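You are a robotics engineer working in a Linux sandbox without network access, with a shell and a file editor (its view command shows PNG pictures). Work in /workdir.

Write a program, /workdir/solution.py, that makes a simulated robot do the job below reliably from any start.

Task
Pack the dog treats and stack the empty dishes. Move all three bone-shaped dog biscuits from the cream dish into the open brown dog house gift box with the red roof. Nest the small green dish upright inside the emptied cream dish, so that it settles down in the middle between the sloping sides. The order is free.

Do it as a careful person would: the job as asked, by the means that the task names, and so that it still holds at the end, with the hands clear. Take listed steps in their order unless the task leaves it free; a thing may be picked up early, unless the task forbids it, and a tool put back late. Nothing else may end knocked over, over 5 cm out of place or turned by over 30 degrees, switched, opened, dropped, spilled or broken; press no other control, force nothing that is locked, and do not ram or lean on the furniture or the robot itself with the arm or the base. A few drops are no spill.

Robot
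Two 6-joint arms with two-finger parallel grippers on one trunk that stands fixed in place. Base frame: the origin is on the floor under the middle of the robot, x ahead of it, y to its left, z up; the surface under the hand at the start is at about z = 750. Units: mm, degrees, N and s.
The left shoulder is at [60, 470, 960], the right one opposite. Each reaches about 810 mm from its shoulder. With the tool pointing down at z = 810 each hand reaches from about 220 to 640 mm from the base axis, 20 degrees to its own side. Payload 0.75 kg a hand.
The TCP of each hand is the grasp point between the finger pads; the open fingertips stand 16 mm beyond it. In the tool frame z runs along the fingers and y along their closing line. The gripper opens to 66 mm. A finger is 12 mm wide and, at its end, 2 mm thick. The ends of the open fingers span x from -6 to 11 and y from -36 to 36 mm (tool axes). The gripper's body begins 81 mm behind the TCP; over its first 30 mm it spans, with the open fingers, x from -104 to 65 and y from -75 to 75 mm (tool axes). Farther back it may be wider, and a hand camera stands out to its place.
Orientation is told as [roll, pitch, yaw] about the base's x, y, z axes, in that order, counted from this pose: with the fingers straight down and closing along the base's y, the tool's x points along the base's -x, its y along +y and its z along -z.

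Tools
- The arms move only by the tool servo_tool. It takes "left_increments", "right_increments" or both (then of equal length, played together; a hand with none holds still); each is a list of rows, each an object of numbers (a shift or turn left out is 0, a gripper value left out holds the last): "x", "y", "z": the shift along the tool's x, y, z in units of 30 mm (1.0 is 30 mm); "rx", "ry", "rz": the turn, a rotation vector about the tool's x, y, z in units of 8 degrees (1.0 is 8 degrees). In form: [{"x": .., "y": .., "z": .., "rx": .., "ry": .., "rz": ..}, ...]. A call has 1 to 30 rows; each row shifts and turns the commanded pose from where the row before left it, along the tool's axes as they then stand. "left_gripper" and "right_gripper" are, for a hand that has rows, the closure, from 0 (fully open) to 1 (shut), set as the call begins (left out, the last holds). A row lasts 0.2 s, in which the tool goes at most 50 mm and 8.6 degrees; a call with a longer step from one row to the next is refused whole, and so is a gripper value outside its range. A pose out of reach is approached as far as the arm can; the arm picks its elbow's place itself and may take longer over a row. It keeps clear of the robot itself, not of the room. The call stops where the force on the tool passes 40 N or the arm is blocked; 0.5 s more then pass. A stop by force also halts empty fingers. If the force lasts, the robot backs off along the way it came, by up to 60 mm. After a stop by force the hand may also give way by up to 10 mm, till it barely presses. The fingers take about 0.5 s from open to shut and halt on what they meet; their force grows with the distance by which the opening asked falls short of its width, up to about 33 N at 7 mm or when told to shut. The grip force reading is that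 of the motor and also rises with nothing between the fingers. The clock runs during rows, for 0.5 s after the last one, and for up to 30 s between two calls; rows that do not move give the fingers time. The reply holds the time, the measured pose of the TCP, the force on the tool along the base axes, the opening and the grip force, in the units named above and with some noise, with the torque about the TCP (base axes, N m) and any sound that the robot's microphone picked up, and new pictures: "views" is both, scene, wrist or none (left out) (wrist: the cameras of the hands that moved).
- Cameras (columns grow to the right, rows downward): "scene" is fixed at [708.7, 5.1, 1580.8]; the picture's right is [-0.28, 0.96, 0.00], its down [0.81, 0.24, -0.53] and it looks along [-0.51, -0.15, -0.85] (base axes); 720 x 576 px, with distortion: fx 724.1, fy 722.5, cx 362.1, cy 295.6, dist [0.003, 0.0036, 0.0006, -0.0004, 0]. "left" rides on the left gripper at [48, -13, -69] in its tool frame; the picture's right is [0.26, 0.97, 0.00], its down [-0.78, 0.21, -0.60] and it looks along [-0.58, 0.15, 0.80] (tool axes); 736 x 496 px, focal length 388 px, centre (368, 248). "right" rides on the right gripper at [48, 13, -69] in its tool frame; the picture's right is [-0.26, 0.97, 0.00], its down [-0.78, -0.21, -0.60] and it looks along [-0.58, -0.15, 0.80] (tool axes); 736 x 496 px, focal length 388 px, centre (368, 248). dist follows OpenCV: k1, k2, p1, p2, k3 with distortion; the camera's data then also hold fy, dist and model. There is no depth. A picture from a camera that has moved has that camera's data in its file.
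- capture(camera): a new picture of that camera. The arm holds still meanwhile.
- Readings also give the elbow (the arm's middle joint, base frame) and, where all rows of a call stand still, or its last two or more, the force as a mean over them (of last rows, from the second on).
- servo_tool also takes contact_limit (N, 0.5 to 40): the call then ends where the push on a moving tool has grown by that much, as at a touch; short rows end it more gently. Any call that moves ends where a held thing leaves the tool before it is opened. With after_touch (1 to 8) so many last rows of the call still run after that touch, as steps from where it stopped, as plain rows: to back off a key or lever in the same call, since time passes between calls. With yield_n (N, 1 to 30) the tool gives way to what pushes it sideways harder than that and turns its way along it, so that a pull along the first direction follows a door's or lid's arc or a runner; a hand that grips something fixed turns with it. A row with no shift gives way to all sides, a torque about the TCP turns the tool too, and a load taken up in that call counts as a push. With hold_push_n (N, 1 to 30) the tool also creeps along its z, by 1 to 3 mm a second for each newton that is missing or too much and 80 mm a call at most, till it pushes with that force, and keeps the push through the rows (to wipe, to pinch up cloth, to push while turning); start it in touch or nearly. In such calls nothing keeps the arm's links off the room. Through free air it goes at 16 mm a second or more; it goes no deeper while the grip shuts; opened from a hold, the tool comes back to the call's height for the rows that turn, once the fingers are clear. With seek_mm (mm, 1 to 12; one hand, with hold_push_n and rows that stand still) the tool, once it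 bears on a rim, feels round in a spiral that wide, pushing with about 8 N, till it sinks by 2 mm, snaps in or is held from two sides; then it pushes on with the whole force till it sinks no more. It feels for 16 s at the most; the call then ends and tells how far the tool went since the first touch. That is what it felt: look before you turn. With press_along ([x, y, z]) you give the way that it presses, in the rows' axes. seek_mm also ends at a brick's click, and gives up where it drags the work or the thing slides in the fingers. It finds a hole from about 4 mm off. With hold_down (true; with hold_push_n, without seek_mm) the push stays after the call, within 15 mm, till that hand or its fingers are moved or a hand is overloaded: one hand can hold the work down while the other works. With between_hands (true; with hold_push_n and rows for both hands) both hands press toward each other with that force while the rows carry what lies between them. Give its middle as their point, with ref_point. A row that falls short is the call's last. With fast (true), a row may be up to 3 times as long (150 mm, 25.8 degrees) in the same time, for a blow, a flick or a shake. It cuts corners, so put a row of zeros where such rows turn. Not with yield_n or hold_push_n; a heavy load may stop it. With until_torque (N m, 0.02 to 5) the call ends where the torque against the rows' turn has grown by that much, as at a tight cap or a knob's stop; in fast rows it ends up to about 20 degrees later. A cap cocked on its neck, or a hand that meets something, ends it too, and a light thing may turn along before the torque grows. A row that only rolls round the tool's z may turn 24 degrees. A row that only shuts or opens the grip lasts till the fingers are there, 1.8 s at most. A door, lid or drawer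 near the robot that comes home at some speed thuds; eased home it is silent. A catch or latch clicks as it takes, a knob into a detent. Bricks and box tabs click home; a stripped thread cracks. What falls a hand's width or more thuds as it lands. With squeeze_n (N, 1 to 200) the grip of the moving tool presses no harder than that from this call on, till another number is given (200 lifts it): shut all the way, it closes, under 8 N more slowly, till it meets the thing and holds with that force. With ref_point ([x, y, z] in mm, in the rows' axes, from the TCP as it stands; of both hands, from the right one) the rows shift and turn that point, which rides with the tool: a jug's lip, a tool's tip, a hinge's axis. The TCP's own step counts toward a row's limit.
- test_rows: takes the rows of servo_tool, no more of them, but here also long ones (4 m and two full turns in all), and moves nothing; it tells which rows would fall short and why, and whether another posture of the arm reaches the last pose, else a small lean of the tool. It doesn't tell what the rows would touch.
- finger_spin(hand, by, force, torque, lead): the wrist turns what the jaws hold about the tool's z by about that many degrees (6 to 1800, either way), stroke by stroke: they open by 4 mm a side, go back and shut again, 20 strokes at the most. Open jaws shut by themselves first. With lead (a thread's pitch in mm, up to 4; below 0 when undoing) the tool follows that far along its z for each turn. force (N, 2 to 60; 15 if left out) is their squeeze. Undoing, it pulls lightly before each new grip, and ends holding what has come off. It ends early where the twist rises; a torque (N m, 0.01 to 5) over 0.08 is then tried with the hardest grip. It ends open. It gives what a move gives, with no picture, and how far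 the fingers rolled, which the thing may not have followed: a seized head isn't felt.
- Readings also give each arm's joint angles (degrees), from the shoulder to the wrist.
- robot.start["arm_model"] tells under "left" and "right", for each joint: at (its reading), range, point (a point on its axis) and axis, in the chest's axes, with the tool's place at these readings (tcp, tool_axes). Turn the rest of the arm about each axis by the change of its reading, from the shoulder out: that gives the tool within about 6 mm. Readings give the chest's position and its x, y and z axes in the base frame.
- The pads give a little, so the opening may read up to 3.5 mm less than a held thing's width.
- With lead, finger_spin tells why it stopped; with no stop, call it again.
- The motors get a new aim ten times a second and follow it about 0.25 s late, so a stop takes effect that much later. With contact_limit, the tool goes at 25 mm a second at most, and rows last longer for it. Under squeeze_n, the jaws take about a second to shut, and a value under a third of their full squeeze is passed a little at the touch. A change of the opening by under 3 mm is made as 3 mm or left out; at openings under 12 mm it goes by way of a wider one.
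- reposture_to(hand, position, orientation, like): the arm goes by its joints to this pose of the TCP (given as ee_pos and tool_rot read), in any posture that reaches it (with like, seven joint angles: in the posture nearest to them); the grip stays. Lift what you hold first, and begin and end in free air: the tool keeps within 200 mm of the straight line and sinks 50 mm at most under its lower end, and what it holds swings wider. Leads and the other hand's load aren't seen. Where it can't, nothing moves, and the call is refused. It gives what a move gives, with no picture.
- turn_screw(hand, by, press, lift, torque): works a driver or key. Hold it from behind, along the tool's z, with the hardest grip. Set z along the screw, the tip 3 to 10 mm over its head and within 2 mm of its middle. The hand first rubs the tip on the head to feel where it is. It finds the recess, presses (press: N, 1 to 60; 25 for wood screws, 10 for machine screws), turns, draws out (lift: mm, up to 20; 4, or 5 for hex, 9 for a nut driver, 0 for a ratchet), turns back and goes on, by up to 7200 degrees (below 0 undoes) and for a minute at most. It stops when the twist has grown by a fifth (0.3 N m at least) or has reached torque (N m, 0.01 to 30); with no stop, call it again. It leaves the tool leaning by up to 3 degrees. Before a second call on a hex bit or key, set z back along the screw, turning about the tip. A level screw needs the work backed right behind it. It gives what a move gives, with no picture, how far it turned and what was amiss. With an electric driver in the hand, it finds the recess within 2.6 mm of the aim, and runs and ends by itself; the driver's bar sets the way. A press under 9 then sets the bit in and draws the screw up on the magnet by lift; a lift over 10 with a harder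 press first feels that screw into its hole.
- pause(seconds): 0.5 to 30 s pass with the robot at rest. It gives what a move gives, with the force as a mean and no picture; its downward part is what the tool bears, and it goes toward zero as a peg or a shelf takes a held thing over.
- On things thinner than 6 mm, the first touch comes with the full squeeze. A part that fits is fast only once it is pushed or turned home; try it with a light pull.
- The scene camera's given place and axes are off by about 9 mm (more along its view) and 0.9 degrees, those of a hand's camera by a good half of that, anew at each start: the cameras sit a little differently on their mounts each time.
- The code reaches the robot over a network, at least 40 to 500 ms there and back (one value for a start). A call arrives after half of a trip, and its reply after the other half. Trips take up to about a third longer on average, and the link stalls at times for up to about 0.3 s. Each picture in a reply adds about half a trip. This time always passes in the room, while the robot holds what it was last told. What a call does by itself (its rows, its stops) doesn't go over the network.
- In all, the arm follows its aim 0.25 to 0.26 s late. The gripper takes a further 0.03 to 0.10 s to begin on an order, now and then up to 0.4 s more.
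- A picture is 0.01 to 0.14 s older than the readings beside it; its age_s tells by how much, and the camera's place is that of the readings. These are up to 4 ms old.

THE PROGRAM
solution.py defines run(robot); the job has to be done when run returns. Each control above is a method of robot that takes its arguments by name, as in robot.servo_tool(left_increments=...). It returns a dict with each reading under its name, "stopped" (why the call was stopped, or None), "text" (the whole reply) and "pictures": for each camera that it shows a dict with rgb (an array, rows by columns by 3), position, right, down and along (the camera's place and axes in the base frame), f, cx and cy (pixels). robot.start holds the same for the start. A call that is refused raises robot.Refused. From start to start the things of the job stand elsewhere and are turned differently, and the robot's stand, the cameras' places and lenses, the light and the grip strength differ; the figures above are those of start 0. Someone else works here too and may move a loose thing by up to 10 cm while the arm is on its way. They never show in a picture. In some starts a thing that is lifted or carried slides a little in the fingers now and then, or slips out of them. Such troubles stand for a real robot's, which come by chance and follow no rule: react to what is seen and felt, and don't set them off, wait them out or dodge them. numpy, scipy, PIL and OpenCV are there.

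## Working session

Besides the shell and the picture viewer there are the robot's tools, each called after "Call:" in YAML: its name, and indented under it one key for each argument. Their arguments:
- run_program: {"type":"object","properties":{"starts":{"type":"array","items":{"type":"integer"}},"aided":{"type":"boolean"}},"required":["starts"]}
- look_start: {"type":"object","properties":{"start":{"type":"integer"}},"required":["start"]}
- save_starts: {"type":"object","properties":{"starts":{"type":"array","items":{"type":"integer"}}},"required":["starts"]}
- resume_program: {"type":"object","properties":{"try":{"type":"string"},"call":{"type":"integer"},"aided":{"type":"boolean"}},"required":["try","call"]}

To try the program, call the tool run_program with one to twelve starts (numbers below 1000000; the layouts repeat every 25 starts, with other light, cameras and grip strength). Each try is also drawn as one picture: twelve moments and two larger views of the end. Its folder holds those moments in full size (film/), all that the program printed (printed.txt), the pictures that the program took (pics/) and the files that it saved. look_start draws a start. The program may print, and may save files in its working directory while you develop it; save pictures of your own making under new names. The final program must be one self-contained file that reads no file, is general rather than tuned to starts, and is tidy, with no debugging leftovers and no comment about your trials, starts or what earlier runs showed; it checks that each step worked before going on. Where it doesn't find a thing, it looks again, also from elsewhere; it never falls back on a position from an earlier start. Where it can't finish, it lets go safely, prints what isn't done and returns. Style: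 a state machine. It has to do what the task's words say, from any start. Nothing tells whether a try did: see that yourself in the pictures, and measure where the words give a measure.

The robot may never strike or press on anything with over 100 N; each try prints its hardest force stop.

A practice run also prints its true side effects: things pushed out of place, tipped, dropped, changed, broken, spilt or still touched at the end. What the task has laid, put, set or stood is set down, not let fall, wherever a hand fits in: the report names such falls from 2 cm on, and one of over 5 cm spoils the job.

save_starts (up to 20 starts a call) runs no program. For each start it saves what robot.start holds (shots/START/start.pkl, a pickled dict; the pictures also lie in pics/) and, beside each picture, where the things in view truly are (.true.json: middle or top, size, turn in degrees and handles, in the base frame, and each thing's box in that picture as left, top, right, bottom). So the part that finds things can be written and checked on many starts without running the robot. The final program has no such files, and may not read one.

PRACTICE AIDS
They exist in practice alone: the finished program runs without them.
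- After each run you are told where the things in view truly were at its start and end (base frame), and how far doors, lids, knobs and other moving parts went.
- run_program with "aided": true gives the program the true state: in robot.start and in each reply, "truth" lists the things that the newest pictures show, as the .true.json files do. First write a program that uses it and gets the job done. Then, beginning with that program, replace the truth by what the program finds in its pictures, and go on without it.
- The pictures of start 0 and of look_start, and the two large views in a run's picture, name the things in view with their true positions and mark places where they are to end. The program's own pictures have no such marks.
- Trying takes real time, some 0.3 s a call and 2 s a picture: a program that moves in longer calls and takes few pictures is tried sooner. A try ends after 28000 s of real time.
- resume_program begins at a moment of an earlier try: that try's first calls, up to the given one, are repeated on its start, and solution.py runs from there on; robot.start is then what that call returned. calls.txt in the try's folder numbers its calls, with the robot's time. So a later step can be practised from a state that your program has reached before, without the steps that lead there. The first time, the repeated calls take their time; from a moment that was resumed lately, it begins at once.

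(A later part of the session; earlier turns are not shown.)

```bash
cd /workdir; ls; wc -l src/*; cat src/10_base.py src/20_vision.py
```

```text
build.sh
dev
pics
runs
shots
solution.py
src
start0
tab.py
  142 src/10_base.py
  207 src/20_vision.py
  253 src/25_things.py
  188 src/30_arm.py
  202 src/40_plan.py
  112 src/45_table.py
  187 src/48_hand.py
  311 src/50_job.py
 1602 total
"""Pack three dog biscuits into the dog house box and nest the green dish in the cream dish.

Things are found by fitting their outlines to the pictures. The hands close in on them under
their own cameras, and a state machine checks each step before it goes on.
Units: mm, degrees, N. A pose is a 4 x 4 matrix; most helpers also take a stack of poses.
"""
from collections import namedtuple

import cv2
import numpy as np
from scipy.spatial.transform import Rotation

TABLE_Z = 750.0
UP = np.array([0.0, 0.0, 1.0])


class Setback(Exception):
    """A step did not work out."""


class Lost(Setback):
    """A thing is not where it was last seen."""

    def __init__(self, message, last_seen):
        super().__init__(message)
        self.last_seen = last_seen


# ---------------------------------------------------------------------------- geometry

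def turn(x=0.0, y=0.0, z=0.0):
    """The rotation matrix of a rotation vector."""
    vector = np.stack(np.broadcast_arrays(x, y, z), -1).astype(float)
    return Rotation.from_rotvec(vector, degrees=True).as_matrix()


def turn_between(first, second):
    """The rotation vector that takes one pose's axes to another's, in the first's axes."""
    return Rotation.from_matrix(transposed(axes(first)) @ axes(second)).as_rotvec(degrees=True)


def transposed(rotation):
    return np.swapaxes(rotation, -1, -2)


def frame(position=(0, 0, 0), rotation=np.eye(3)):
    pose = np.zeros(np.broadcast_shapes(np.shape(position)[:-1], rotation.shape[:-2]) + (4, 4))
    pose[..., :3, :3], pose[..., :3, 3], pose[..., 3, 3] = rotation, position, 1.0
    return pose


def place(pose):
    return pose[..., :3, 3]


def axes(pose):
    return pose[..., :3, :3]


def inverse(pose):
    back = transposed(axes(pose))
    return frame(-(back @ place(pose)[..., None])[..., 0], back)


def apply(pose, points):
    origin = place(pose)[:, None] if pose.ndim > 2 else place(pose)
    return np.asarray(points, float) @ transposed(axes(pose)) + origin


def shifted(pose, shift):
    return frame(place(pose) + shift, axes(pose))


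def backed(tool, distance):
    """A tool pose drawn back along the fingers."""
    return shifted(tool, -distance * tool[..., :3, 2])


def upright(x, y, z=TABLE_Z, yaw=0.0):
    return frame((x, y, z), turn(z=yaw))


def bearing(vector):
    return np.degrees(np.arctan2(vector[..., 1], vector[..., 0]))


def yaw_of(pose):
    return bearing(pose[..., :3, 0])


def tilt_of(pose):
    return np.degrees(np.arccos(np.clip(pose[..., 2, 2], -1, 1)))


def length(vectors):
    return np.linalg.norm(vectors, axis=-1)


def apart(first, second):
    """The level distance between two poses."""
    return length(first[..., :2, 3] - second[..., :2, 3])


def unit(vectors):
    return vectors / np.maximum(length(vectors), 1e-9)[..., None]


def ramp(value, low, high):
    return np.clip((value - low) / (high - low), 0.0, 1.0)


def excess(value, limit):
    return np.maximum(value - limit, 0.0)


def ring(radius, z, count=48):
    angle = np.linspace(0, 2 * np.pi, count, endpoint=False)
    return np.stack([radius * np.cos(angle), radius * np.sin(angle), np.full(count, float(z))], 1)


def line_between(first, second, count=12):
    """Poses along the straight way from one pose to another, both included."""
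    part = np.linspace(0, 1, count)[:, None]
    return frame(place(first) + part * (place(second) - place(first)),
                 axes(first) @ turn(*(part * turn_between(first, second)).T))


def lines_through(*poses):
    return np.concatenate([line_between(first, second) for first, second in zip(poses, poses[1:])])


def level_grid(middle, radius, z, step):
    """A square grid of places on a level plane."""
    line = np.arange(-radius, radius + step, step)
    x, y = np.meshgrid(middle[0] + line, middle[1] + line)
    return np.stack([x, y, np.full(x.shape, z)], -1)


def gap_to_block(*beyond):
    """The distance to a block, from how far a point lies beyond its faces along each axis."""
    beyond = np.broadcast_arrays(*beyond)
    return np.sqrt(sum(np.square(np.maximum(each, 0)) for each in beyond)) + np.minimum(np.max(beyond, axis=0), 0)


# ---------------------------------------------------------------------------- pictures

class View:
    """A picture with its camera, and maps of how well each pixel has each thing's colour."""

    # With these colours, an edge at which the colour isn't seen to end still counts by so much.
    FAINT = {"cream": 0.25}

    def __init__(self, picture, pose, cast):
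        self.pose = pose
        self.focal = np.array([picture["f"], picture.get("fy", picture["f"])], float)
        self.centre = np.array([picture["cx"], picture["cy"]], float) - 0.5
        self.rgb, reddish, yellowish = hues(picture)
        reddish, yellowish = reddish - cast[0], yellowish - cast[1]
        lit = ramp(self.rgb.max(axis=2), 20, 35)
        self.colours = {
            "red": ramp(reddish, 0.45, 0.7) * ramp(-yellowish, -0.4, -0.2) * lit,
            "kraft": ramp(yellowish, 0.12, 0.25) * ramp(reddish, 0.05, 0.15),
            "cream": ramp(reddish + yellowish, -0.02, 0.11) * ramp(-reddish - yellowish, -0.4, -0.25),
            "warm": ramp(reddish + yellowish, 0.2, 0.45),
            "biscuit": ramp(reddish + yellowish, 0.45, 0.7) * ramp(yellowish, 0.22, 0.36) * lit,
            "green": ramp(-reddish, 0.08, 0.17) * ramp(yellowish, -0.14, -0.06) * lit,
            "dark": 1 - ramp(self.rgb[..., 1] / np.percentile(self.rgb[..., 1], 75), 0.3, 0.62),
        }
        self.free = np.zeros(self.rgb.shape[:2], np.uint8)
        self.free[4:-4, 4:-4] = 1

    def project(self, points):
        seen = apply(inverse(self.pose), points)
        return seen[..., :2] / np.maximum(seen[..., 2:], 1.0) * self.focal + self.centre

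    def rays(self, pixels):
        return unit(np.c_[(pixels - self.centre) / self.focal, np.ones(len(pixels))] @ axes(self.pose).T)

    def scale_at(self, point):
        """Pixels to the millimetre."""
        return self.focal[0] / max(apply(inverse(self.pose), point)[2], 30.0)

    def hide(self, points, border=5):
        """Leave out the part of the picture that a convex body covers."""
        hull = cv2.convexHull(self.project(points).astype(np.int32))
        cv2.fillConvexPoly(self.free, hull, 0)
        cv2.polylines(self.free, [hull], True, 0, 2 * border)

    def shows(self, pixels):
        return read(self.free, pixels, cv2.INTER_NEAREST) > 0

    def slid_to(self, pose, z):
        """A pose moved along the line of sight to a given height."""
        sight = place(pose) - place(self.pose)
        return shifted(pose, sight * (z - place(pose)[2]) / sight[2])

    def edges(self, pixels, normals, colour, reach):
        """How far along each normal the best edge lies at which the colour ends, and its strength."""
        steps = np.arange(-np.ceil(reach) - 3, np.ceil(reach) + 3.1, 0.5)
        lines = pixels[:, None] + steps[:, None] * normals[:, None]
        along = read(self.rgb, lines)
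        change = np.linalg.norm(along[:, 8:-4] - along[:, 4:-8], axis=2)
        steps = steps[6:-6]
        worth = np.minimum(change, 25 + 0.1 * change) * np.exp(-0.5 * (steps / reach) ** 2)
        worth[:, [0, -1]] = 0
        worth[:, 1:-1] *= (change[:, 1:-1] >= change[:, :-2]) & (change[:, 1:-1] > change[:, 2:])
        if colour:
            match = read(self.colours[colour], lines)
            fall = match[:, :-12] - match[:, 12:]
            worth *= np.maximum(fall > 0.4 * fall.max(axis=1, keepdims=True) + 0.05, self.FAINT.get(colour, 0.0))
        rows, best = np.arange(len(pixels)), np.clip(worth.argmax(axis=1), 1, len(steps) - 2)
        before, peak, after = (change[rows, best + k] for k in (-1, 0, 1))
        fine = 0.25 * (before - after) / np.minimum(before - 2 * peak + after, -1e-6)
        return steps[best] + np.clip(fine, -0.5, 0.5), worth[rows, best]


def read(image, pixels, blend=cv2.INTER_LINEAR):
    grid = np.asarray(pixels, np.float32)
    if grid.ndim == 2:
        return read(image, grid[None], blend)[0]
    return cv2.remap(image, grid[..., 0], grid[..., 1], blend)


def hues(picture):
    rgb = cv2.GaussianBlur(np.asarray(picture["rgb"], np.float32), (0, 0), 0.8)
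    level = np.log(rgb + 4)
    return rgb, level[..., 0] - level[..., 1], level[..., 1] - level[..., 2]


def colour_cast(picture):
    """The hue that the grey table has in this camera."""
    rgb, reddish, yellowish = hues(picture)
    grey = (rgb[..., 1] > np.percentile(rgb[..., 1], 55)) & (abs(reddish) < 0.25) & (abs(yellowish) < 0.25)
    return (float(np.median(reddish[grey])), float(np.median(yellowish[grey]))) if grey.any() else (0.0, 0.0)


def camera_pose(picture):
    basis = np.stack([picture["right"], picture["down"], picture["along"]], 1)
    return frame(picture["position"], Rotation.from_matrix(basis).as_matrix())


def correlate(image, kernel):
    return cv2.filter2D(image.astype(np.float32), -1, kernel.astype(np.float32), borderType=cv2.BORDER_CONSTANT)


def peaks(score, least, spacing, most):
    """The highest separate maxima of a map, as (row, column)."""
    score, found = score.copy(), []
    while len(found) < most and score.max() > least:
        row, column = np.unravel_index(score.argmax(), score.shape)
        found.append((row, column))
        cv2.circle(score, (int(column), int(row)), spacing, -1.0, -1)
    return found


# ---------------------------------------------------------------------------- outline fitting

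Sighting = namedtuple("Sighting", "pose support shown")


def fit(view, shape, guess, spread, reach):
    """Move a shape till its outline lies on the picture's edges.

    spread is the doubt in the guess, along and about the base's axes, and reach that in its outline.
    The result tells what part of the outline is in view, and what part of that has an edge.
    """
    pose, change = guess, np.zeros(6)
    stiffness = 1.0 / np.square(np.asarray(spread, float))
    scale = view.scale_at(place(guess))
    least = max(2.0, 0.8 * scale)
    for span in np.geomspace(max(reach * scale, least), least, 6).tolist() + [least, None]:
        points, normals, colours = shape.outline(view, pose)
        pixels = view.project(apply(pose, points))
        shown = view.shows(pixels) if len(points) else np.zeros(0, bool)
        if shown.sum() < 10:
            return Sighting(guess, 0.0, 0.0)
        offset, strength = np.zeros((2, len(points)))
        for colour in set(colours[shown]):
            part = shown & (colours == colour)
            offset[part], strength[part] = view.edges(pixels[part], normals[part], colour, span or 2 * least)
        if span is None:
            met = ramp(strength, 4, 14) * ramp(-abs(offset) / least, -1.0, -0.5)
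            return Sighting(pose, met.sum() / shown.sum(), shown.mean())
        found = strength > 6
        points, normals = points[found], normals[found]
        targets = pixels[found] + normals * offset[found, None]
        for _ in range(3):
            places = apply(pose, points)
            pixels = view.project(places)
            miss = ((targets - pixels) * normals).sum(axis=1)
            slope = np.stack([((view.project(places + 0.01 * way) - pixels) * normals).sum(axis=1) / 0.01
                              for way in np.eye(3)], 1)
            slope = np.c_[slope, np.radians(np.cross(places - place(pose), slope))]
            weight = 1.0 / (1.0 + (3.0 * miss / span) ** 2) / (0.5 * span) ** 2
            change += np.linalg.solve(slope.T * weight @ slope + np.diag(stiffness),
                                      slope.T @ (weight * miss) - stiffness * change)
            pose = frame(place(guess) + change[:3], turn(*change[3:]) @ axes(guess))


def merit(sighting):
    return sighting.support * np.sqrt(sighting.shown)


def believable(view, shape, sighting, least_shown=0.3):
    return sighting.support > shape.SUPPORT and sighting.shown > least_shown and shape.looks_right(view, sighting.pose)


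def distinct(view, shape, sightings):
    """The believable sightings, the best first and each thing once."""
    kept = []
    for each in sorted(sightings, key=merit, reverse=True):
        if believable(view, shape, each) and not any(shape.same(each.pose, other.pose) for other in kept):
            kept.append(each)
    return kept


def find(view, shape, near, radius, spread):
    """Every sighting of a shape within a radius of a place."""
    guesses = shape.guesses(view, near, radius)
    return distinct(view, shape, [fit(view, shape, guess, spread, shape.REACH) for guess in guesses])


def find_again(view, shape, expected, spread, shifts):
    """The pose of a shape that is about where expected, or shifted by about one of shifts; None if it isn't."""
    best = fit(view, shape, expected, spread, shape.REACH)
    for shift in shifts:
        if best.support < 0.85:
            best = max(best, fit(view, shape, shifted(expected, shift), spread, shape.REACH), key=merit)
    return best.pose if believable(view, shape, best, 0.12) else None


def hull_outline(view, pose, corners, count):
    """Points spread along the outline of a convex body, with their outward normals in the picture."""
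    places = apply(pose, corners)
    pixels, depth = view.project(places), np.maximum(apply(inverse(view.pose), places)[:, 2], 1.0)
    hull = cv2.convexHull(pixels.astype(np.float32), returnPoints=False)[:, 0]
    sides = pixels[np.roll(hull, -1)] - pixels[hull]
    ends = np.r_[0, np.cumsum(np.linalg.norm(sides, axis=1))]
    at = np.interp((np.arange(count) + 0.5) / count * ends[-1], ends, np.arange(len(ends)))
    side, part = at.astype(int), at % 1
    first, second = hull[side], np.roll(hull, -1)[side]
    part = (part * depth[first] / (part * depth[first] + (1 - part) * depth[second]))[:, None]
    return corners[first] * (1 - part) + corners[second] * part, unit(sides[side])[:, ::-1] * [1, -1]


def across(view, pose, points, tangents):
    """Normals, in the picture, of edges that run through points along tangents."""
    step = view.project(apply(pose, points + 0.1 * tangents)) - view.project(apply(pose, points))
    return unit(step)[:, ::-1] * [1, -1]
```

```bash
cd /workdir; cat src/25_things.py src/30_arm.py
```

```text
# ---------------------------------------------------------------------------- the things

class Fingers:
    """The outline of the finger ends, in the tool frame."""

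    # z, x from, x to, y from, y to (y counted from the pad).
    SECTIONS = ((16, -0.9, 9.1, 0, 1.6), (-24, -15, 17.1, 3.7, 18.9), (-50, -27, 29, 6, 27), (-60, -27, 29, 6, 27))

    def __init__(self, opening):
        self.both = [np.array([(x, side * (opening / 2 + y), z) for z, *span in self.SECTIONS
                               for x in span[:2] for y in span[2:]]) for side in (1, -1)]

    def outline(self, view, pose):
        parts = [hull_outline(view, pose, finger[:8], 200) for finger in self.both]
        points, normals = (np.concatenate(part) for part in zip(*parts))
        end = points[:, 2] > -15
        return points[end], normals[end], np.full(end.sum(), "dark")


class Dish:
    """A round dish. Its origin is the middle of its underside; wall is (radius, height) outside."""

    REACH, SUPPORT, LEAST_OPENING = 7.0, 0.5, 0.3

    def __init__(self, colour, wall, floor):
        self.name, self.colour, self.wall, self.floor = f"{colour} dish", colour, np.array(wall, float), floor
        self.radius, self.height = self.wall[-1]
        self.corners = np.concatenate([ring(radius, z, 72) for radius, z in wall])
        self.landmarks = ring(self.radius + 12, self.height, 20)
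        heights = floor + (self.height - floor) * np.array([0.08, 0.25, 0.6, 1.0])
        self.solid = np.concatenate([ring(self.radius_at(z) - 4, z, 56) for z in heights]
                                    + [ring(self.radius, self.height, 56), ring(*wall[0], 28)])

    def radius_at(self, z):
        return np.interp(z, self.wall[:, 1], self.wall[:, 0])

    def gap_to(self, points):
        z = points[..., 2]
        return gap_to_block(length(points[..., :2]) - self.radius_at(z), np.maximum(-z, z - self.height))

    def outline(self, view, pose):
        """A faint colour is of use only from close by, and a strong one then shows the rim by itself."""
        close, faint = view.scale_at(place(pose)) > 2.0, self.colour in view.FAINT
        if close and not faint:
            return self.rim_outline(view, pose)
        points, normals = hull_outline(view, pose, self.corners, 140)
        return points, normals, np.full(len(points), "" if faint and not close else self.colour)

    def rim_outline(self, view, pose):
        ways, top = ring(1.0, 0.0, 140), self.height * UP
        sight = apply(inverse(pose), place(view.pose)) - ways * self.radius - top
        far = ((ways - 0.25 * UP) * sight).sum(axis=1) < 0
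        points = ways * np.where(far, self.radius, self.radius - 1)[:, None] + top
        return points, across(view, pose, points, np.cross(ways, UP)), np.where(far, self.colour, "")

    def guesses(self, view, near, radius):
        """Places at which the picture has a circle as wide as the rim."""
        step = 2.0
        places = level_grid(near, radius + self.radius + 10, TABLE_Z + self.height, step)
        pixels = view.project(places)
        shown = view.shows(pixels).astype(np.float32)
        flat = read(cv2.GaussianBlur(view.rgb, (0, 0), 0.5 * view.scale_at(near)), pixels)
        dx, dy = (cv2.Sobel(flat, cv2.CV_32F, *order) / 8 for order in ((1, 0), (0, 1)))
        weight = shown / ((dx * dx + dy * dy).sum(axis=2) + 25)
        line = np.arange(-np.ceil(self.radius / step) - 4, np.ceil(self.radius / step) + 5) * step
        x, y = np.meshgrid(line, line)
        band = np.exp(-0.5 * ((np.hypot(x, y) - self.radius + 1) / 2.0) ** 2)
        band, angle = band / band.sum(), 2 * np.arctan2(y, x)
        score = correlate((dx * dx - dy * dy).sum(axis=2) * weight, band * np.cos(angle))
        score += correlate(2 * (dx * dy).sum(axis=2) * weight, band * np.sin(angle))
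        score /= np.maximum(correlate(shown, band), 0.5)
        wall = abs(np.hypot(x, y) - self.radius + 8) < 7
        score += correlate(read(view.colours[self.colour], pixels) * shown, wall / wall.sum()) - 0.4
        score[np.linalg.norm(places[..., :2] - near[:2], axis=2) > radius] = 0
        return [upright(*places[at][:2]) for at in peaks(score, 0.15, 8, 4)]

    def same(self, first, second):
        return apart(first, second) < self.radius

    def looks_right(self, view, pose):
        """Whether the wall has more of the dish's colour than its surroundings have."""
        points, normals = hull_outline(view, pose, self.corners, 140)
        around = view.project(apply(pose, points)) + 5 * view.scale_at(place(pose)) * normals
        wall = view.project(apply(pose, ring(self.radius - 4.5, self.height - 1.5, 140)))
        wall, around = (read(view.colours[self.colour], each)[view.shows(each)] for each in (wall, around))
        return min(len(wall), len(around)) > 7 and np.median(wall) > max(np.median(around) + 0.08, 0.35)


class Biscuit:
    """A flat bone, long along x. Its origin is its middle."""

    KNOB, KNOB_AT, WAIST, THICKNESS = 4.7, np.array([13.9, 3.6]), 3.5, 9.0
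    LENGTH, WIDTH = 2 * (KNOB_AT + KNOB)
    REACH, SUPPORT, LEAST_OPENING = 3.0, 0.68, 2.5
    name = "biscuit"

    def __init__(self):
        ways = ring(1.0, 0.0, 20)
        knobs = [np.r_[self.KNOB_AT * (x, y), 0] + self.KNOB * ways for x in (1, -1) for y in (1, -1)]
        waist = np.array([(x, y * self.WAIST, 0) for x in np.linspace(-7, 7, 7) for y in (1, -1)])
        rim, ways = np.concatenate(knobs + [waist]), np.concatenate([ways] * 4 + [unit(waist * (0, 1, 0))])
        outer = self.outside(rim + 1.2 * ways) > 1.0
        self.rim, self.ways = rim[outer], ways[outer]
        self.corners = np.concatenate([self.rim + UP * side * self.THICKNESS / 2 for side in (1, -1)])
        self.solid = self.corners[::3]

    def outside(self, points):
        """How far points lie outside the bone's shape, seen from above."""
        quarter = np.abs(points[..., :2])
        bar = np.maximum(quarter[..., 0] - self.KNOB_AT[0], quarter[..., 1] - self.WAIST)
        return np.minimum(np.linalg.norm(quarter - self.KNOB_AT, axis=-1) - self.KNOB, bar)

    def gap_to(self, points):
        half = np.array([self.LENGTH, self.WIDTH, self.THICKNESS]) / 2
        return gap_to_block(*np.moveaxis(abs(points) - half, -1, 0))

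    def outline(self, view, pose):
        eye = apply(inverse(pose), place(view.pose))
        points, ways = self.corners, np.concatenate([self.ways] * 2)
        faces, sight = unit(points * UP), eye - points
        edge = ((faces * sight).sum(axis=1) > 0) != ((ways * sight).sum(axis=1) > 0)
        passing = points + 0.5 * (ways + faces) + unit(sight) * np.linspace(-14, 14, 15)[:, None, None]
        edge &= ~((abs(passing[..., 2]) < self.THICKNESS / 2) & (self.outside(passing) < 0)).any(axis=0)
        points, ways, faces = points[edge], ways[edge], faces[edge]
        normals = across(view, pose, points, np.cross(UP, ways))
        outward = view.project(apply(pose, points + ways + faces)) - view.project(apply(pose, points))
        normals *= np.sign((normals * outward).sum(axis=1, keepdims=True))
        return points, normals, np.full(len(points), "biscuit")

    def guesses(self, view, near, radius):
        """Places and turns at which a bar of the right colour and size lies clear of others."""
        places = level_grid(near, radius + 30, TABLE_Z + 9, 1.5)
        pixels = view.project(places)
        match = read(view.colours["biscuit"], pixels) * view.shows(pixels)
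        grid = level_grid((0, 0), 27, 0.0, 1.5)
        yaws, scores = np.arange(0, 180, 12.0), []
        for yaw in yaws:
            distance = self.outside(grid @ turn(z=yaw))
            body, halo = distance < 0, (distance > 2.5) & (distance < 6.5)
            scores.append(correlate(match, body / body.sum() - 1.1 * halo / halo.sum()))
        best, score = np.argmax(scores, axis=0), np.max(scores, axis=0)
        return [upright(*places[at], yaws[best[at]]) for at in peaks(score, 0.33, 7, 10)]

    def width_along(self, held):
        """How far apart the biscuit keeps the fingers."""
        return self.LENGTH if abs(held[1, 0]) > 0.7 else 2 * self.WAIST

    def nearest_twin(self, pose, like):
        """Of the pose and the same turned end for end, the one nearer to another."""
        return pose if axes(pose)[:, 0] @ axes(like)[:, 0] > 0 else pose @ frame(rotation=turn(z=180))

    def same(self, first, second):
        return self.outside(apply(inverse(first), place(second))) < 2.0

    def looks_right(self, view, pose):
        spine = np.linspace(-15, 15, 11)[:, None] * (1, 0, 0)
        return read(view.colours["biscuit"], view.project(apply(pose, spine))).mean() > 0.6


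class Box:
    """The dog house. Its origin is on the table under the ridge, which runs along x.

    The half of the roof over -y is folded back over the other half and leaves the opening.
    """

    HALF_WIDTH, HALF_DEPTH, EAVES, RIDGE, TOP = 37.5, 32.0, 54.0, 86.5, 112.0
    FACES = ((0, 1, 2, 3, 4), (5, 6, 7, 8, 9), (0, 5, 9, 4), (1, 6, 7, 2), (0, 1, 6, 5),
             (10, 11, 12, 13), (14, 15, 16, 17))
    KRAFT, RED = 1, 2
    REACH, SUPPORT = 7.0, 0.6
    name = "box"

    def __init__(self):
        depth = self.HALF_DEPTH
        gable = ((-depth, 0), (depth, 0), (depth, self.EAVES), (0, self.RIDGE), (-depth, self.EAVES))
        corners = [(x, y, z) for x in (-self.HALF_WIDTH, self.HALF_WIDTH) for y, z in gable]
        for y, z in ((38.7, 49.5), (49.5, 111.7)):
            corners += [(-43.4, 0, 88.3), (43.4, 0, 88.3), (43.4, y, z), (-43.4, y, z)]
        self.corners = np.array(corners)
        self.landmarks = 1.12 * self.corners
        pairs = sorted({tuple(sorted((face[k], face[k - 1]))) for face in self.FACES for k in range(len(face))})
        first, second = np.repeat(np.array(pairs).T, 14, axis=1)
        part = np.tile((np.arange(14) + 0.5) / 14, len(pairs))[:, None]
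        self.tangents = self.corners[second] - self.corners[first]
        self.points = self.corners[first] + part * self.tangents
        self.kinds = np.where(first < 10, self.KRAFT, self.RED)
        inner = [self.corners[list(face)].mean(axis=0) * (1 - share) + self.corners[corner] * share
                 for face in self.FACES for corner in face for share in (0.25, 0.5, 0.75)]
        self.solid = np.concatenate([self.points, self.corners, inner])

    def hits(self, view, pose, pixels):
        """The kind of face that each pixel shows (0 for none), and how far off it is."""
        eye, rays = apply(inverse(pose), place(view.pose)), view.rays(pixels) @ axes(pose)
        kind, nearest = np.zeros(len(rays), int), np.full(len(rays), 1e6)
        for face in self.FACES:
            corners = self.corners[list(face)]
            normal = np.cross(corners[1] - corners[0], corners[2] - corners[0])
            distance = (corners[0] - eye) @ normal / (rays @ normal + 1e-9)
            inward = np.cross(normal, np.roll(corners, -1, axis=0) - corners)
            within = (eye + rays * distance[:, None]) @ inward.T >= (corners * inward).sum(axis=1)
            hit = within.all(axis=1) & (distance > 0) & (distance < nearest)
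            kind[hit], nearest[hit] = self.KRAFT if face[0] < 10 else self.RED, distance[hit]
        return kind, nearest

    def outline(self, view, pose):
        places = apply(pose, self.points)
        pixels, normals = view.project(places), across(view, pose, self.points, unit(self.tangents))
        (left, left_off), (right, right_off), (far_left, _), (far_right, _) = (
            self.hits(view, pose, pixels + normals * step) for step in (0.3, -0.3, 3.0, -3.0))
        edge = (left != right) & (far_left == left) & (far_right == right)
        edge &= np.maximum(left, right) == self.kinds
        edge &= np.minimum(left_off, right_off) > np.linalg.norm(places - place(view.pose), axis=1) - 2.5
        normals = normals * np.where(left > right, -1, 1)[:, None]
        return self.points[edge], normals[edge], np.where(self.kinds[edge] == self.RED, "red", "warm")

    def guesses(self, view, near, radius):
        """Around each large red patch, the places and turns that best explain the colours."""
        places = level_grid(near, radius + 70, TABLE_Z + 95, 3.0)
        pixels = view.project(places)
        red = read(view.colours["red"], pixels) * view.shows(pixels) > 0.5
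        _, _, sizes, middles = cv2.connectedComponentsWithStats(red.astype(np.uint8))
        votes = {kind: ((2 * view.colours[name] - 1) * view.free).astype(np.float32)
                 for kind, name in ((self.KRAFT, "kraft"), (self.RED, "red"))}
        shifts = level_grid((0, 0), 54, 0.0, 6.0).reshape(-1, 3)
        ranked = []
        for patch in 1 + np.argsort(-sizes[1:, 4])[:2]:
            if sizes[patch, 4] < 80:
                break
            middle = places[int(middles[patch, 1]), int(middles[patch, 0])]
            grid = level_grid((0, 0), 100, 0.0, 6.0).reshape(-1, 3)[:, :2] * view.scale_at(middle)
            grid += view.project(middle - 40 * UP)
            for yaw in range(0, 360, 12):
                pose = upright(*middle[:2], yaw=yaw)
                kind, distance = self.hits(view, pose, grid)
                surface = place(view.pose) + view.rays(grid) * distance[:, None]
                score = sum(read(votes[each], view.project(surface[kind == each] + shifts[:, None])).sum(axis=1)
                            for each in votes if (kind == each).any()) + np.zeros(len(shifts))
                ranked.append((score.max(), shifted(pose, shifts[score.argmax()])))
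        ranked.sort(key=lambda entry: -entry[0])
        return [pose for score, pose in ranked[:4] if score > 30]

    def same(self, first, second):
        return apart(first, second) < 2 * self.HALF_DEPTH

    def looks_right(self, view, pose):
        return tilt_of(pose) < 12


BOX, BISCUIT = Box(), Biscuit()
CREAM = Dish("cream", ((44, 0), (49, 4.5), (55.5, 17), (60.3, 31), (60.3, 32)), floor=6.5)
GREEN = Dish("green", ((27, 0), (33.5, 5.5), (39.5, 13), (43, 21), (44.5, 28), (44.5, 29)), floor=6.0)


# ---------------------------------------------------------------------------- the arms

DOWN = np.diag([-1.0, 1.0, -1.0])
FULLY_OPEN = 66.0
Load = namedtuple("Load", "shape pose")


class Linkage:
    """The kinematics of one arm. Joints: waist, shoulder, elbow, forearm roll, wrist pitch, spin."""

    UPPER_ARM, FOREARM, HAND = np.array([60.0, 0.0, 300.0]), 300.0, 199.7
    FLANGE = np.array([[0.0, 0.0, 1.0], [0.0, 1.0, 0.0], [-1.0, 0.0, 0.0]])

    def __init__(self, shoulder):
        self.shoulder = np.array(shoulder, float)

    def pose(self, joints):
        waist, shoulder, elbow, roll, pitch, spin = joints.T
        upper = turn(z=waist) @ turn(y=shoulder)
        fore = upper @ turn(y=elbow - 90)
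        tool = fore @ turn(x=roll) @ turn(y=pitch) @ turn(x=spin) @ self.FLANGE
        wrist = self.shoulder + upper @ self.UPPER_ARM + fore[..., 0] * self.FOREARM
        return frame(wrist + tool[..., 2] * self.HAND, tool)

    def wrist(self, pose):
        """The way from the shoulder to the wrist."""
        return place(backed(pose, self.HAND)) - self.shoulder

    def joints(self, pose):
        def angle_between(first, second, opposite):
            cosine = (first ** 2 + second ** 2 - opposite ** 2) / (2 * first * second)
            return np.degrees(np.arccos(np.clip(cosine, -1, 1)))

        wrist, upper, crank = self.wrist(pose), length(self.UPPER_ARM), bearing(self.UPPER_ARM[::-2])
        waist, stretch = bearing(wrist), length(wrist)
        shoulder = np.degrees(np.arccos(wrist[..., 2] / stretch)) - angle_between(upper, stretch, self.FOREARM) - crank
        elbow = 180 + crank - angle_between(upper, self.FOREARM, stretch)
        rest = transposed(turn(z=waist) @ turn(y=shoulder + elbow - 90)) @ axes(pose) @ self.FLANGE.T
        roll = np.arctan2(rest[..., 1, 0], -rest[..., 2, 0])
        pitch = np.arccos(np.clip(rest[..., 0, 0], -1, 1))
        spin = np.arctan2(rest[..., 0, 1], rest[..., 0, 2])
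        return np.stack([waist, shoulder, elbow, *np.degrees([roll, pitch, spin])], -1)


class Arm:
    """One arm with its camera. Poses are corrected for what the camera has shown of the readings' error."""

    # By how much the command must lead each joint when the joint turns down, and when it turns up.
    LEAD = np.array([[-0.17, -2.0, -0.4, -0.3, -0.35, -0.3], [0.17, 0.45, 0.55, 0.3, 0.2, 0.3]])

    def __init__(self, robot, hand):
        self.robot, self.hand = robot, hand
        self.side = 1.0 if hand == "right" else -1.0
        self.linkage = Linkage((60.0, -470.0 * self.side, 960.0))
        self.home = upright(340.0, -450.0 * self.side, 1060.0) @ frame(rotation=DOWN)
        self.skew, self.rise, self.levelled = np.eye(3), 0.0, False
        self.lead, self.stretch = self.LEAD.copy(), 585.0
        self.load = self.picture = None
        self.note(robot.start)
        self.aim = self.reading
        self.cast = colour_cast(self.picture)
        self.mount = self.find_mount(self.picture)

    def note(self, reply):
        self.reply = reply
        rotation = Rotation.from_euler("xyz", reply[f"{self.hand}_tool_rot"], degrees=True).as_matrix()
        self.reading = frame(reply[f"{self.hand}_ee_pos"], rotation @ DOWN)
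        self.opening = float(reply[f"{self.hand}_opening"])
        self.picture = reply["pictures"].get(self.hand) or self.picture

    def find_mount(self, picture):
        """Where the camera really sits on the hand, from how it sees the fingers."""
        given = inverse(self.reading) @ camera_pose(picture)
        seen = fit(View(picture, given, self.cast), Fingers(self.opening), frame(), (4, 4, 4, 0.3, 0.3, 0.3), 10.0)
        return inverse(seen.pose) @ given if seen.support > 0.4 else given

    # -- readings and true poses

    def skew_at(self, pose):
        waist = turn(z=bearing(self.linkage.wrist(pose)))
        return waist @ self.skew @ transposed(waist)

    def true(self, reading):
        return frame(place(reading) + self.rise * UP, self.skew_at(reading) @ axes(reading))

    def as_read(self, pose):
        return frame(place(pose) - self.rise * UP, transposed(self.skew_at(pose)) @ axes(pose))

    @property
    def pose(self):
        return self.true(self.reading)

    def level_by(self, seen):
        """Correct the hand's pose so that a thing seen from it stands on the table; gives the thing's pose."""
        before = self.pose
        levelling, waist = turn(z=yaw_of(seen)) @ axes(seen).T, turn(z=bearing(self.linkage.wrist(self.reading)))
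        self.skew = waist.T @ levelling @ waist @ self.skew
        self.rise += TABLE_Z - place(self.pose @ inverse(before) @ seen)[2]
        return self.pose @ inverse(before) @ seen

    def strain(self, poses):
        """How awkward poses are for the arm: 0 is easy, and above 30 they are to be avoided."""
        readings = self.as_read(poses)
        stretch, joints = length(self.linkage.wrist(readings)), self.linkage.joints(readings)
        _, shoulder, elbow, roll, pitch, spin = joints.T
        return (0.3 * excess(stretch, self.stretch - 20) + 3 * excess(stretch, self.stretch)
                + 0.25 * excess(45, pitch) + 6 * excess(17, pitch) + 4 * excess(pitch, 115)
                + 0.1 * excess(abs(roll), 60) + 4 * excess(abs(roll), 120) + 6 * excess(abs(spin), 160)
                + 0.3 * excess(abs(spin), 130)
                + 4 * excess(elbow, 160) + 4 * excess(shoulder, 65))

    def wrist_travel(self, poses, start):
        """How far the wrist's joints turn on the way from a start to each pose."""
        ends, start = (self.linkage.joints(self.as_read(each)) for each in (poses, start))
        return abs(ends - start)[..., 3:].sum(axis=-1)

    def within_reach(self, pose):
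        """The pose, drawn level toward the shoulder as far as the arm's length asks."""
        wrist = self.linkage.wrist(self.as_read(pose))
        room = np.sqrt(self.stretch ** 2 - wrist[2] ** 2)
        return shifted(pose, -excess(length(wrist[:2]), room) * unit(wrist * (1, 1, 0)))

    # -- moving

    def joint_way(self, first, second, count=30):
        ends = self.linkage.joints(self.as_read(np.array([first, second])))
        return self.true(self.linkage.pose(np.linspace(*ends, count)))

    def follow(self, way, speed, **options):
        """Go along a way of poses, with the command leading each joint by its friction."""
        readings = self.as_read(way)
        effort = np.maximum(length(np.diff(place(readings), axis=0)) / (0.2 * speed),
                            length(turn_between(readings[:-1], readings[1:])) / min(0.06 * speed, 7.0))
        effort = np.r_[0, np.cumsum(effort + 1e-6)]
        part = np.linspace(0, 1, int(1.2 * effort[-1]) + 2)[1:]
        part = (part - 0.08 * np.sin(2 * np.pi * part)) * effort[-1]
        joints = np.stack([np.interp(part, effort, each) for each in self.linkage.joints(readings).T], 1)
        held = self.linkage.joints(self.reading)
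        lead, sense, commands = self.linkage.joints(self.aim) - held, np.zeros(6), []
        for row in joints:
            turning = abs(row - held) > 0.08
            sense[turning], held[turning] = np.sign(row - held)[turning], row[turning]
            lead[turning] = np.where(sense > 0, self.lead[1], self.lead[0])[turning]
            commands.append(held + lead)
        self.send(self.linkage.pose(np.array(commands)), **options)
        shortfall = np.clip(held - self.linkage.joints(self.reading), -0.6, 0.6)
        self.lead += 0.5 * shortfall * (np.array([[-1], [1]]) == sense)

    def send(self, aims=(), rests=0, opening=None, look=None, **options):
        """Command a series of poses and then some rows of rest; look names the pictures wanted at the end."""
        rows, ends = [], []
        for aim in aims:
            last = ends[-1] if ends else self.aim
            count = 2 + int(max(length(place(aim) - place(last)) / 48, length(turn_between(last, aim)) / 8.3))
            steps = line_between(last, aim, count)
            for before, after in zip(steps, steps[1:]):
                shift, spin = place(inverse(before) @ after) / 30, turn_between(before, after) / 8
                rows.append(dict(zip(("x", "y", "z", "rx", "ry", "rz"), map(float, (*shift, *spin)))))
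                ends.append(after)
        rests = max(rests, 1 if look else 0)
        rows, ends = rows + [{}] * rests, ends + [ends[-1] if ends else self.aim] * rests
        if opening is not None:
            options[f"{self.hand}_gripper"] = float(np.clip(1 - opening / FULLY_OPEN, 0, 1))
        for first in range(0, len(rows), 30):
            last = min(first + 30, len(rows))
            views = look if look and last == len(rows) else "none"
            self.note(self.robot.servo_tool(**{f"{self.hand}_increments": rows[first:last]}, views=views, **options))
            self.aim = ends[last - 1]
            if self.reply["stopped"] or "out of reach" in self.reply["text"]:
                self.halt(self.reply["stopped"] or "out of reach")

    def halt(self, reason):
        """Take note of a stop. Friction reads as force on an outstretched arm, which then keeps shorter."""
        self.aim = self.reading
        if "force" in reason and length(self.linkage.wrist(self.reading)) > self.stretch - 30:
            self.stretch = max(self.stretch - 12, 545.0)
        raise Setback(f"the {self.hand} arm stopped: {reason}")

    def view(self, with_load=False):
        """The newest picture of the hand's camera, without the fingers and, as a rule, what they hold."""
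        view = View(self.picture, self.pose @ self.mount, self.cast)
        for finger in Fingers(self.opening + (2.0 if self.load else 0.0)).both:
            view.hide(apply(self.pose, finger))
        if self.load and not with_load:
            view.hide(apply(self.pose @ self.load.pose, self.load.shape.corners), border=8)
        return view
```

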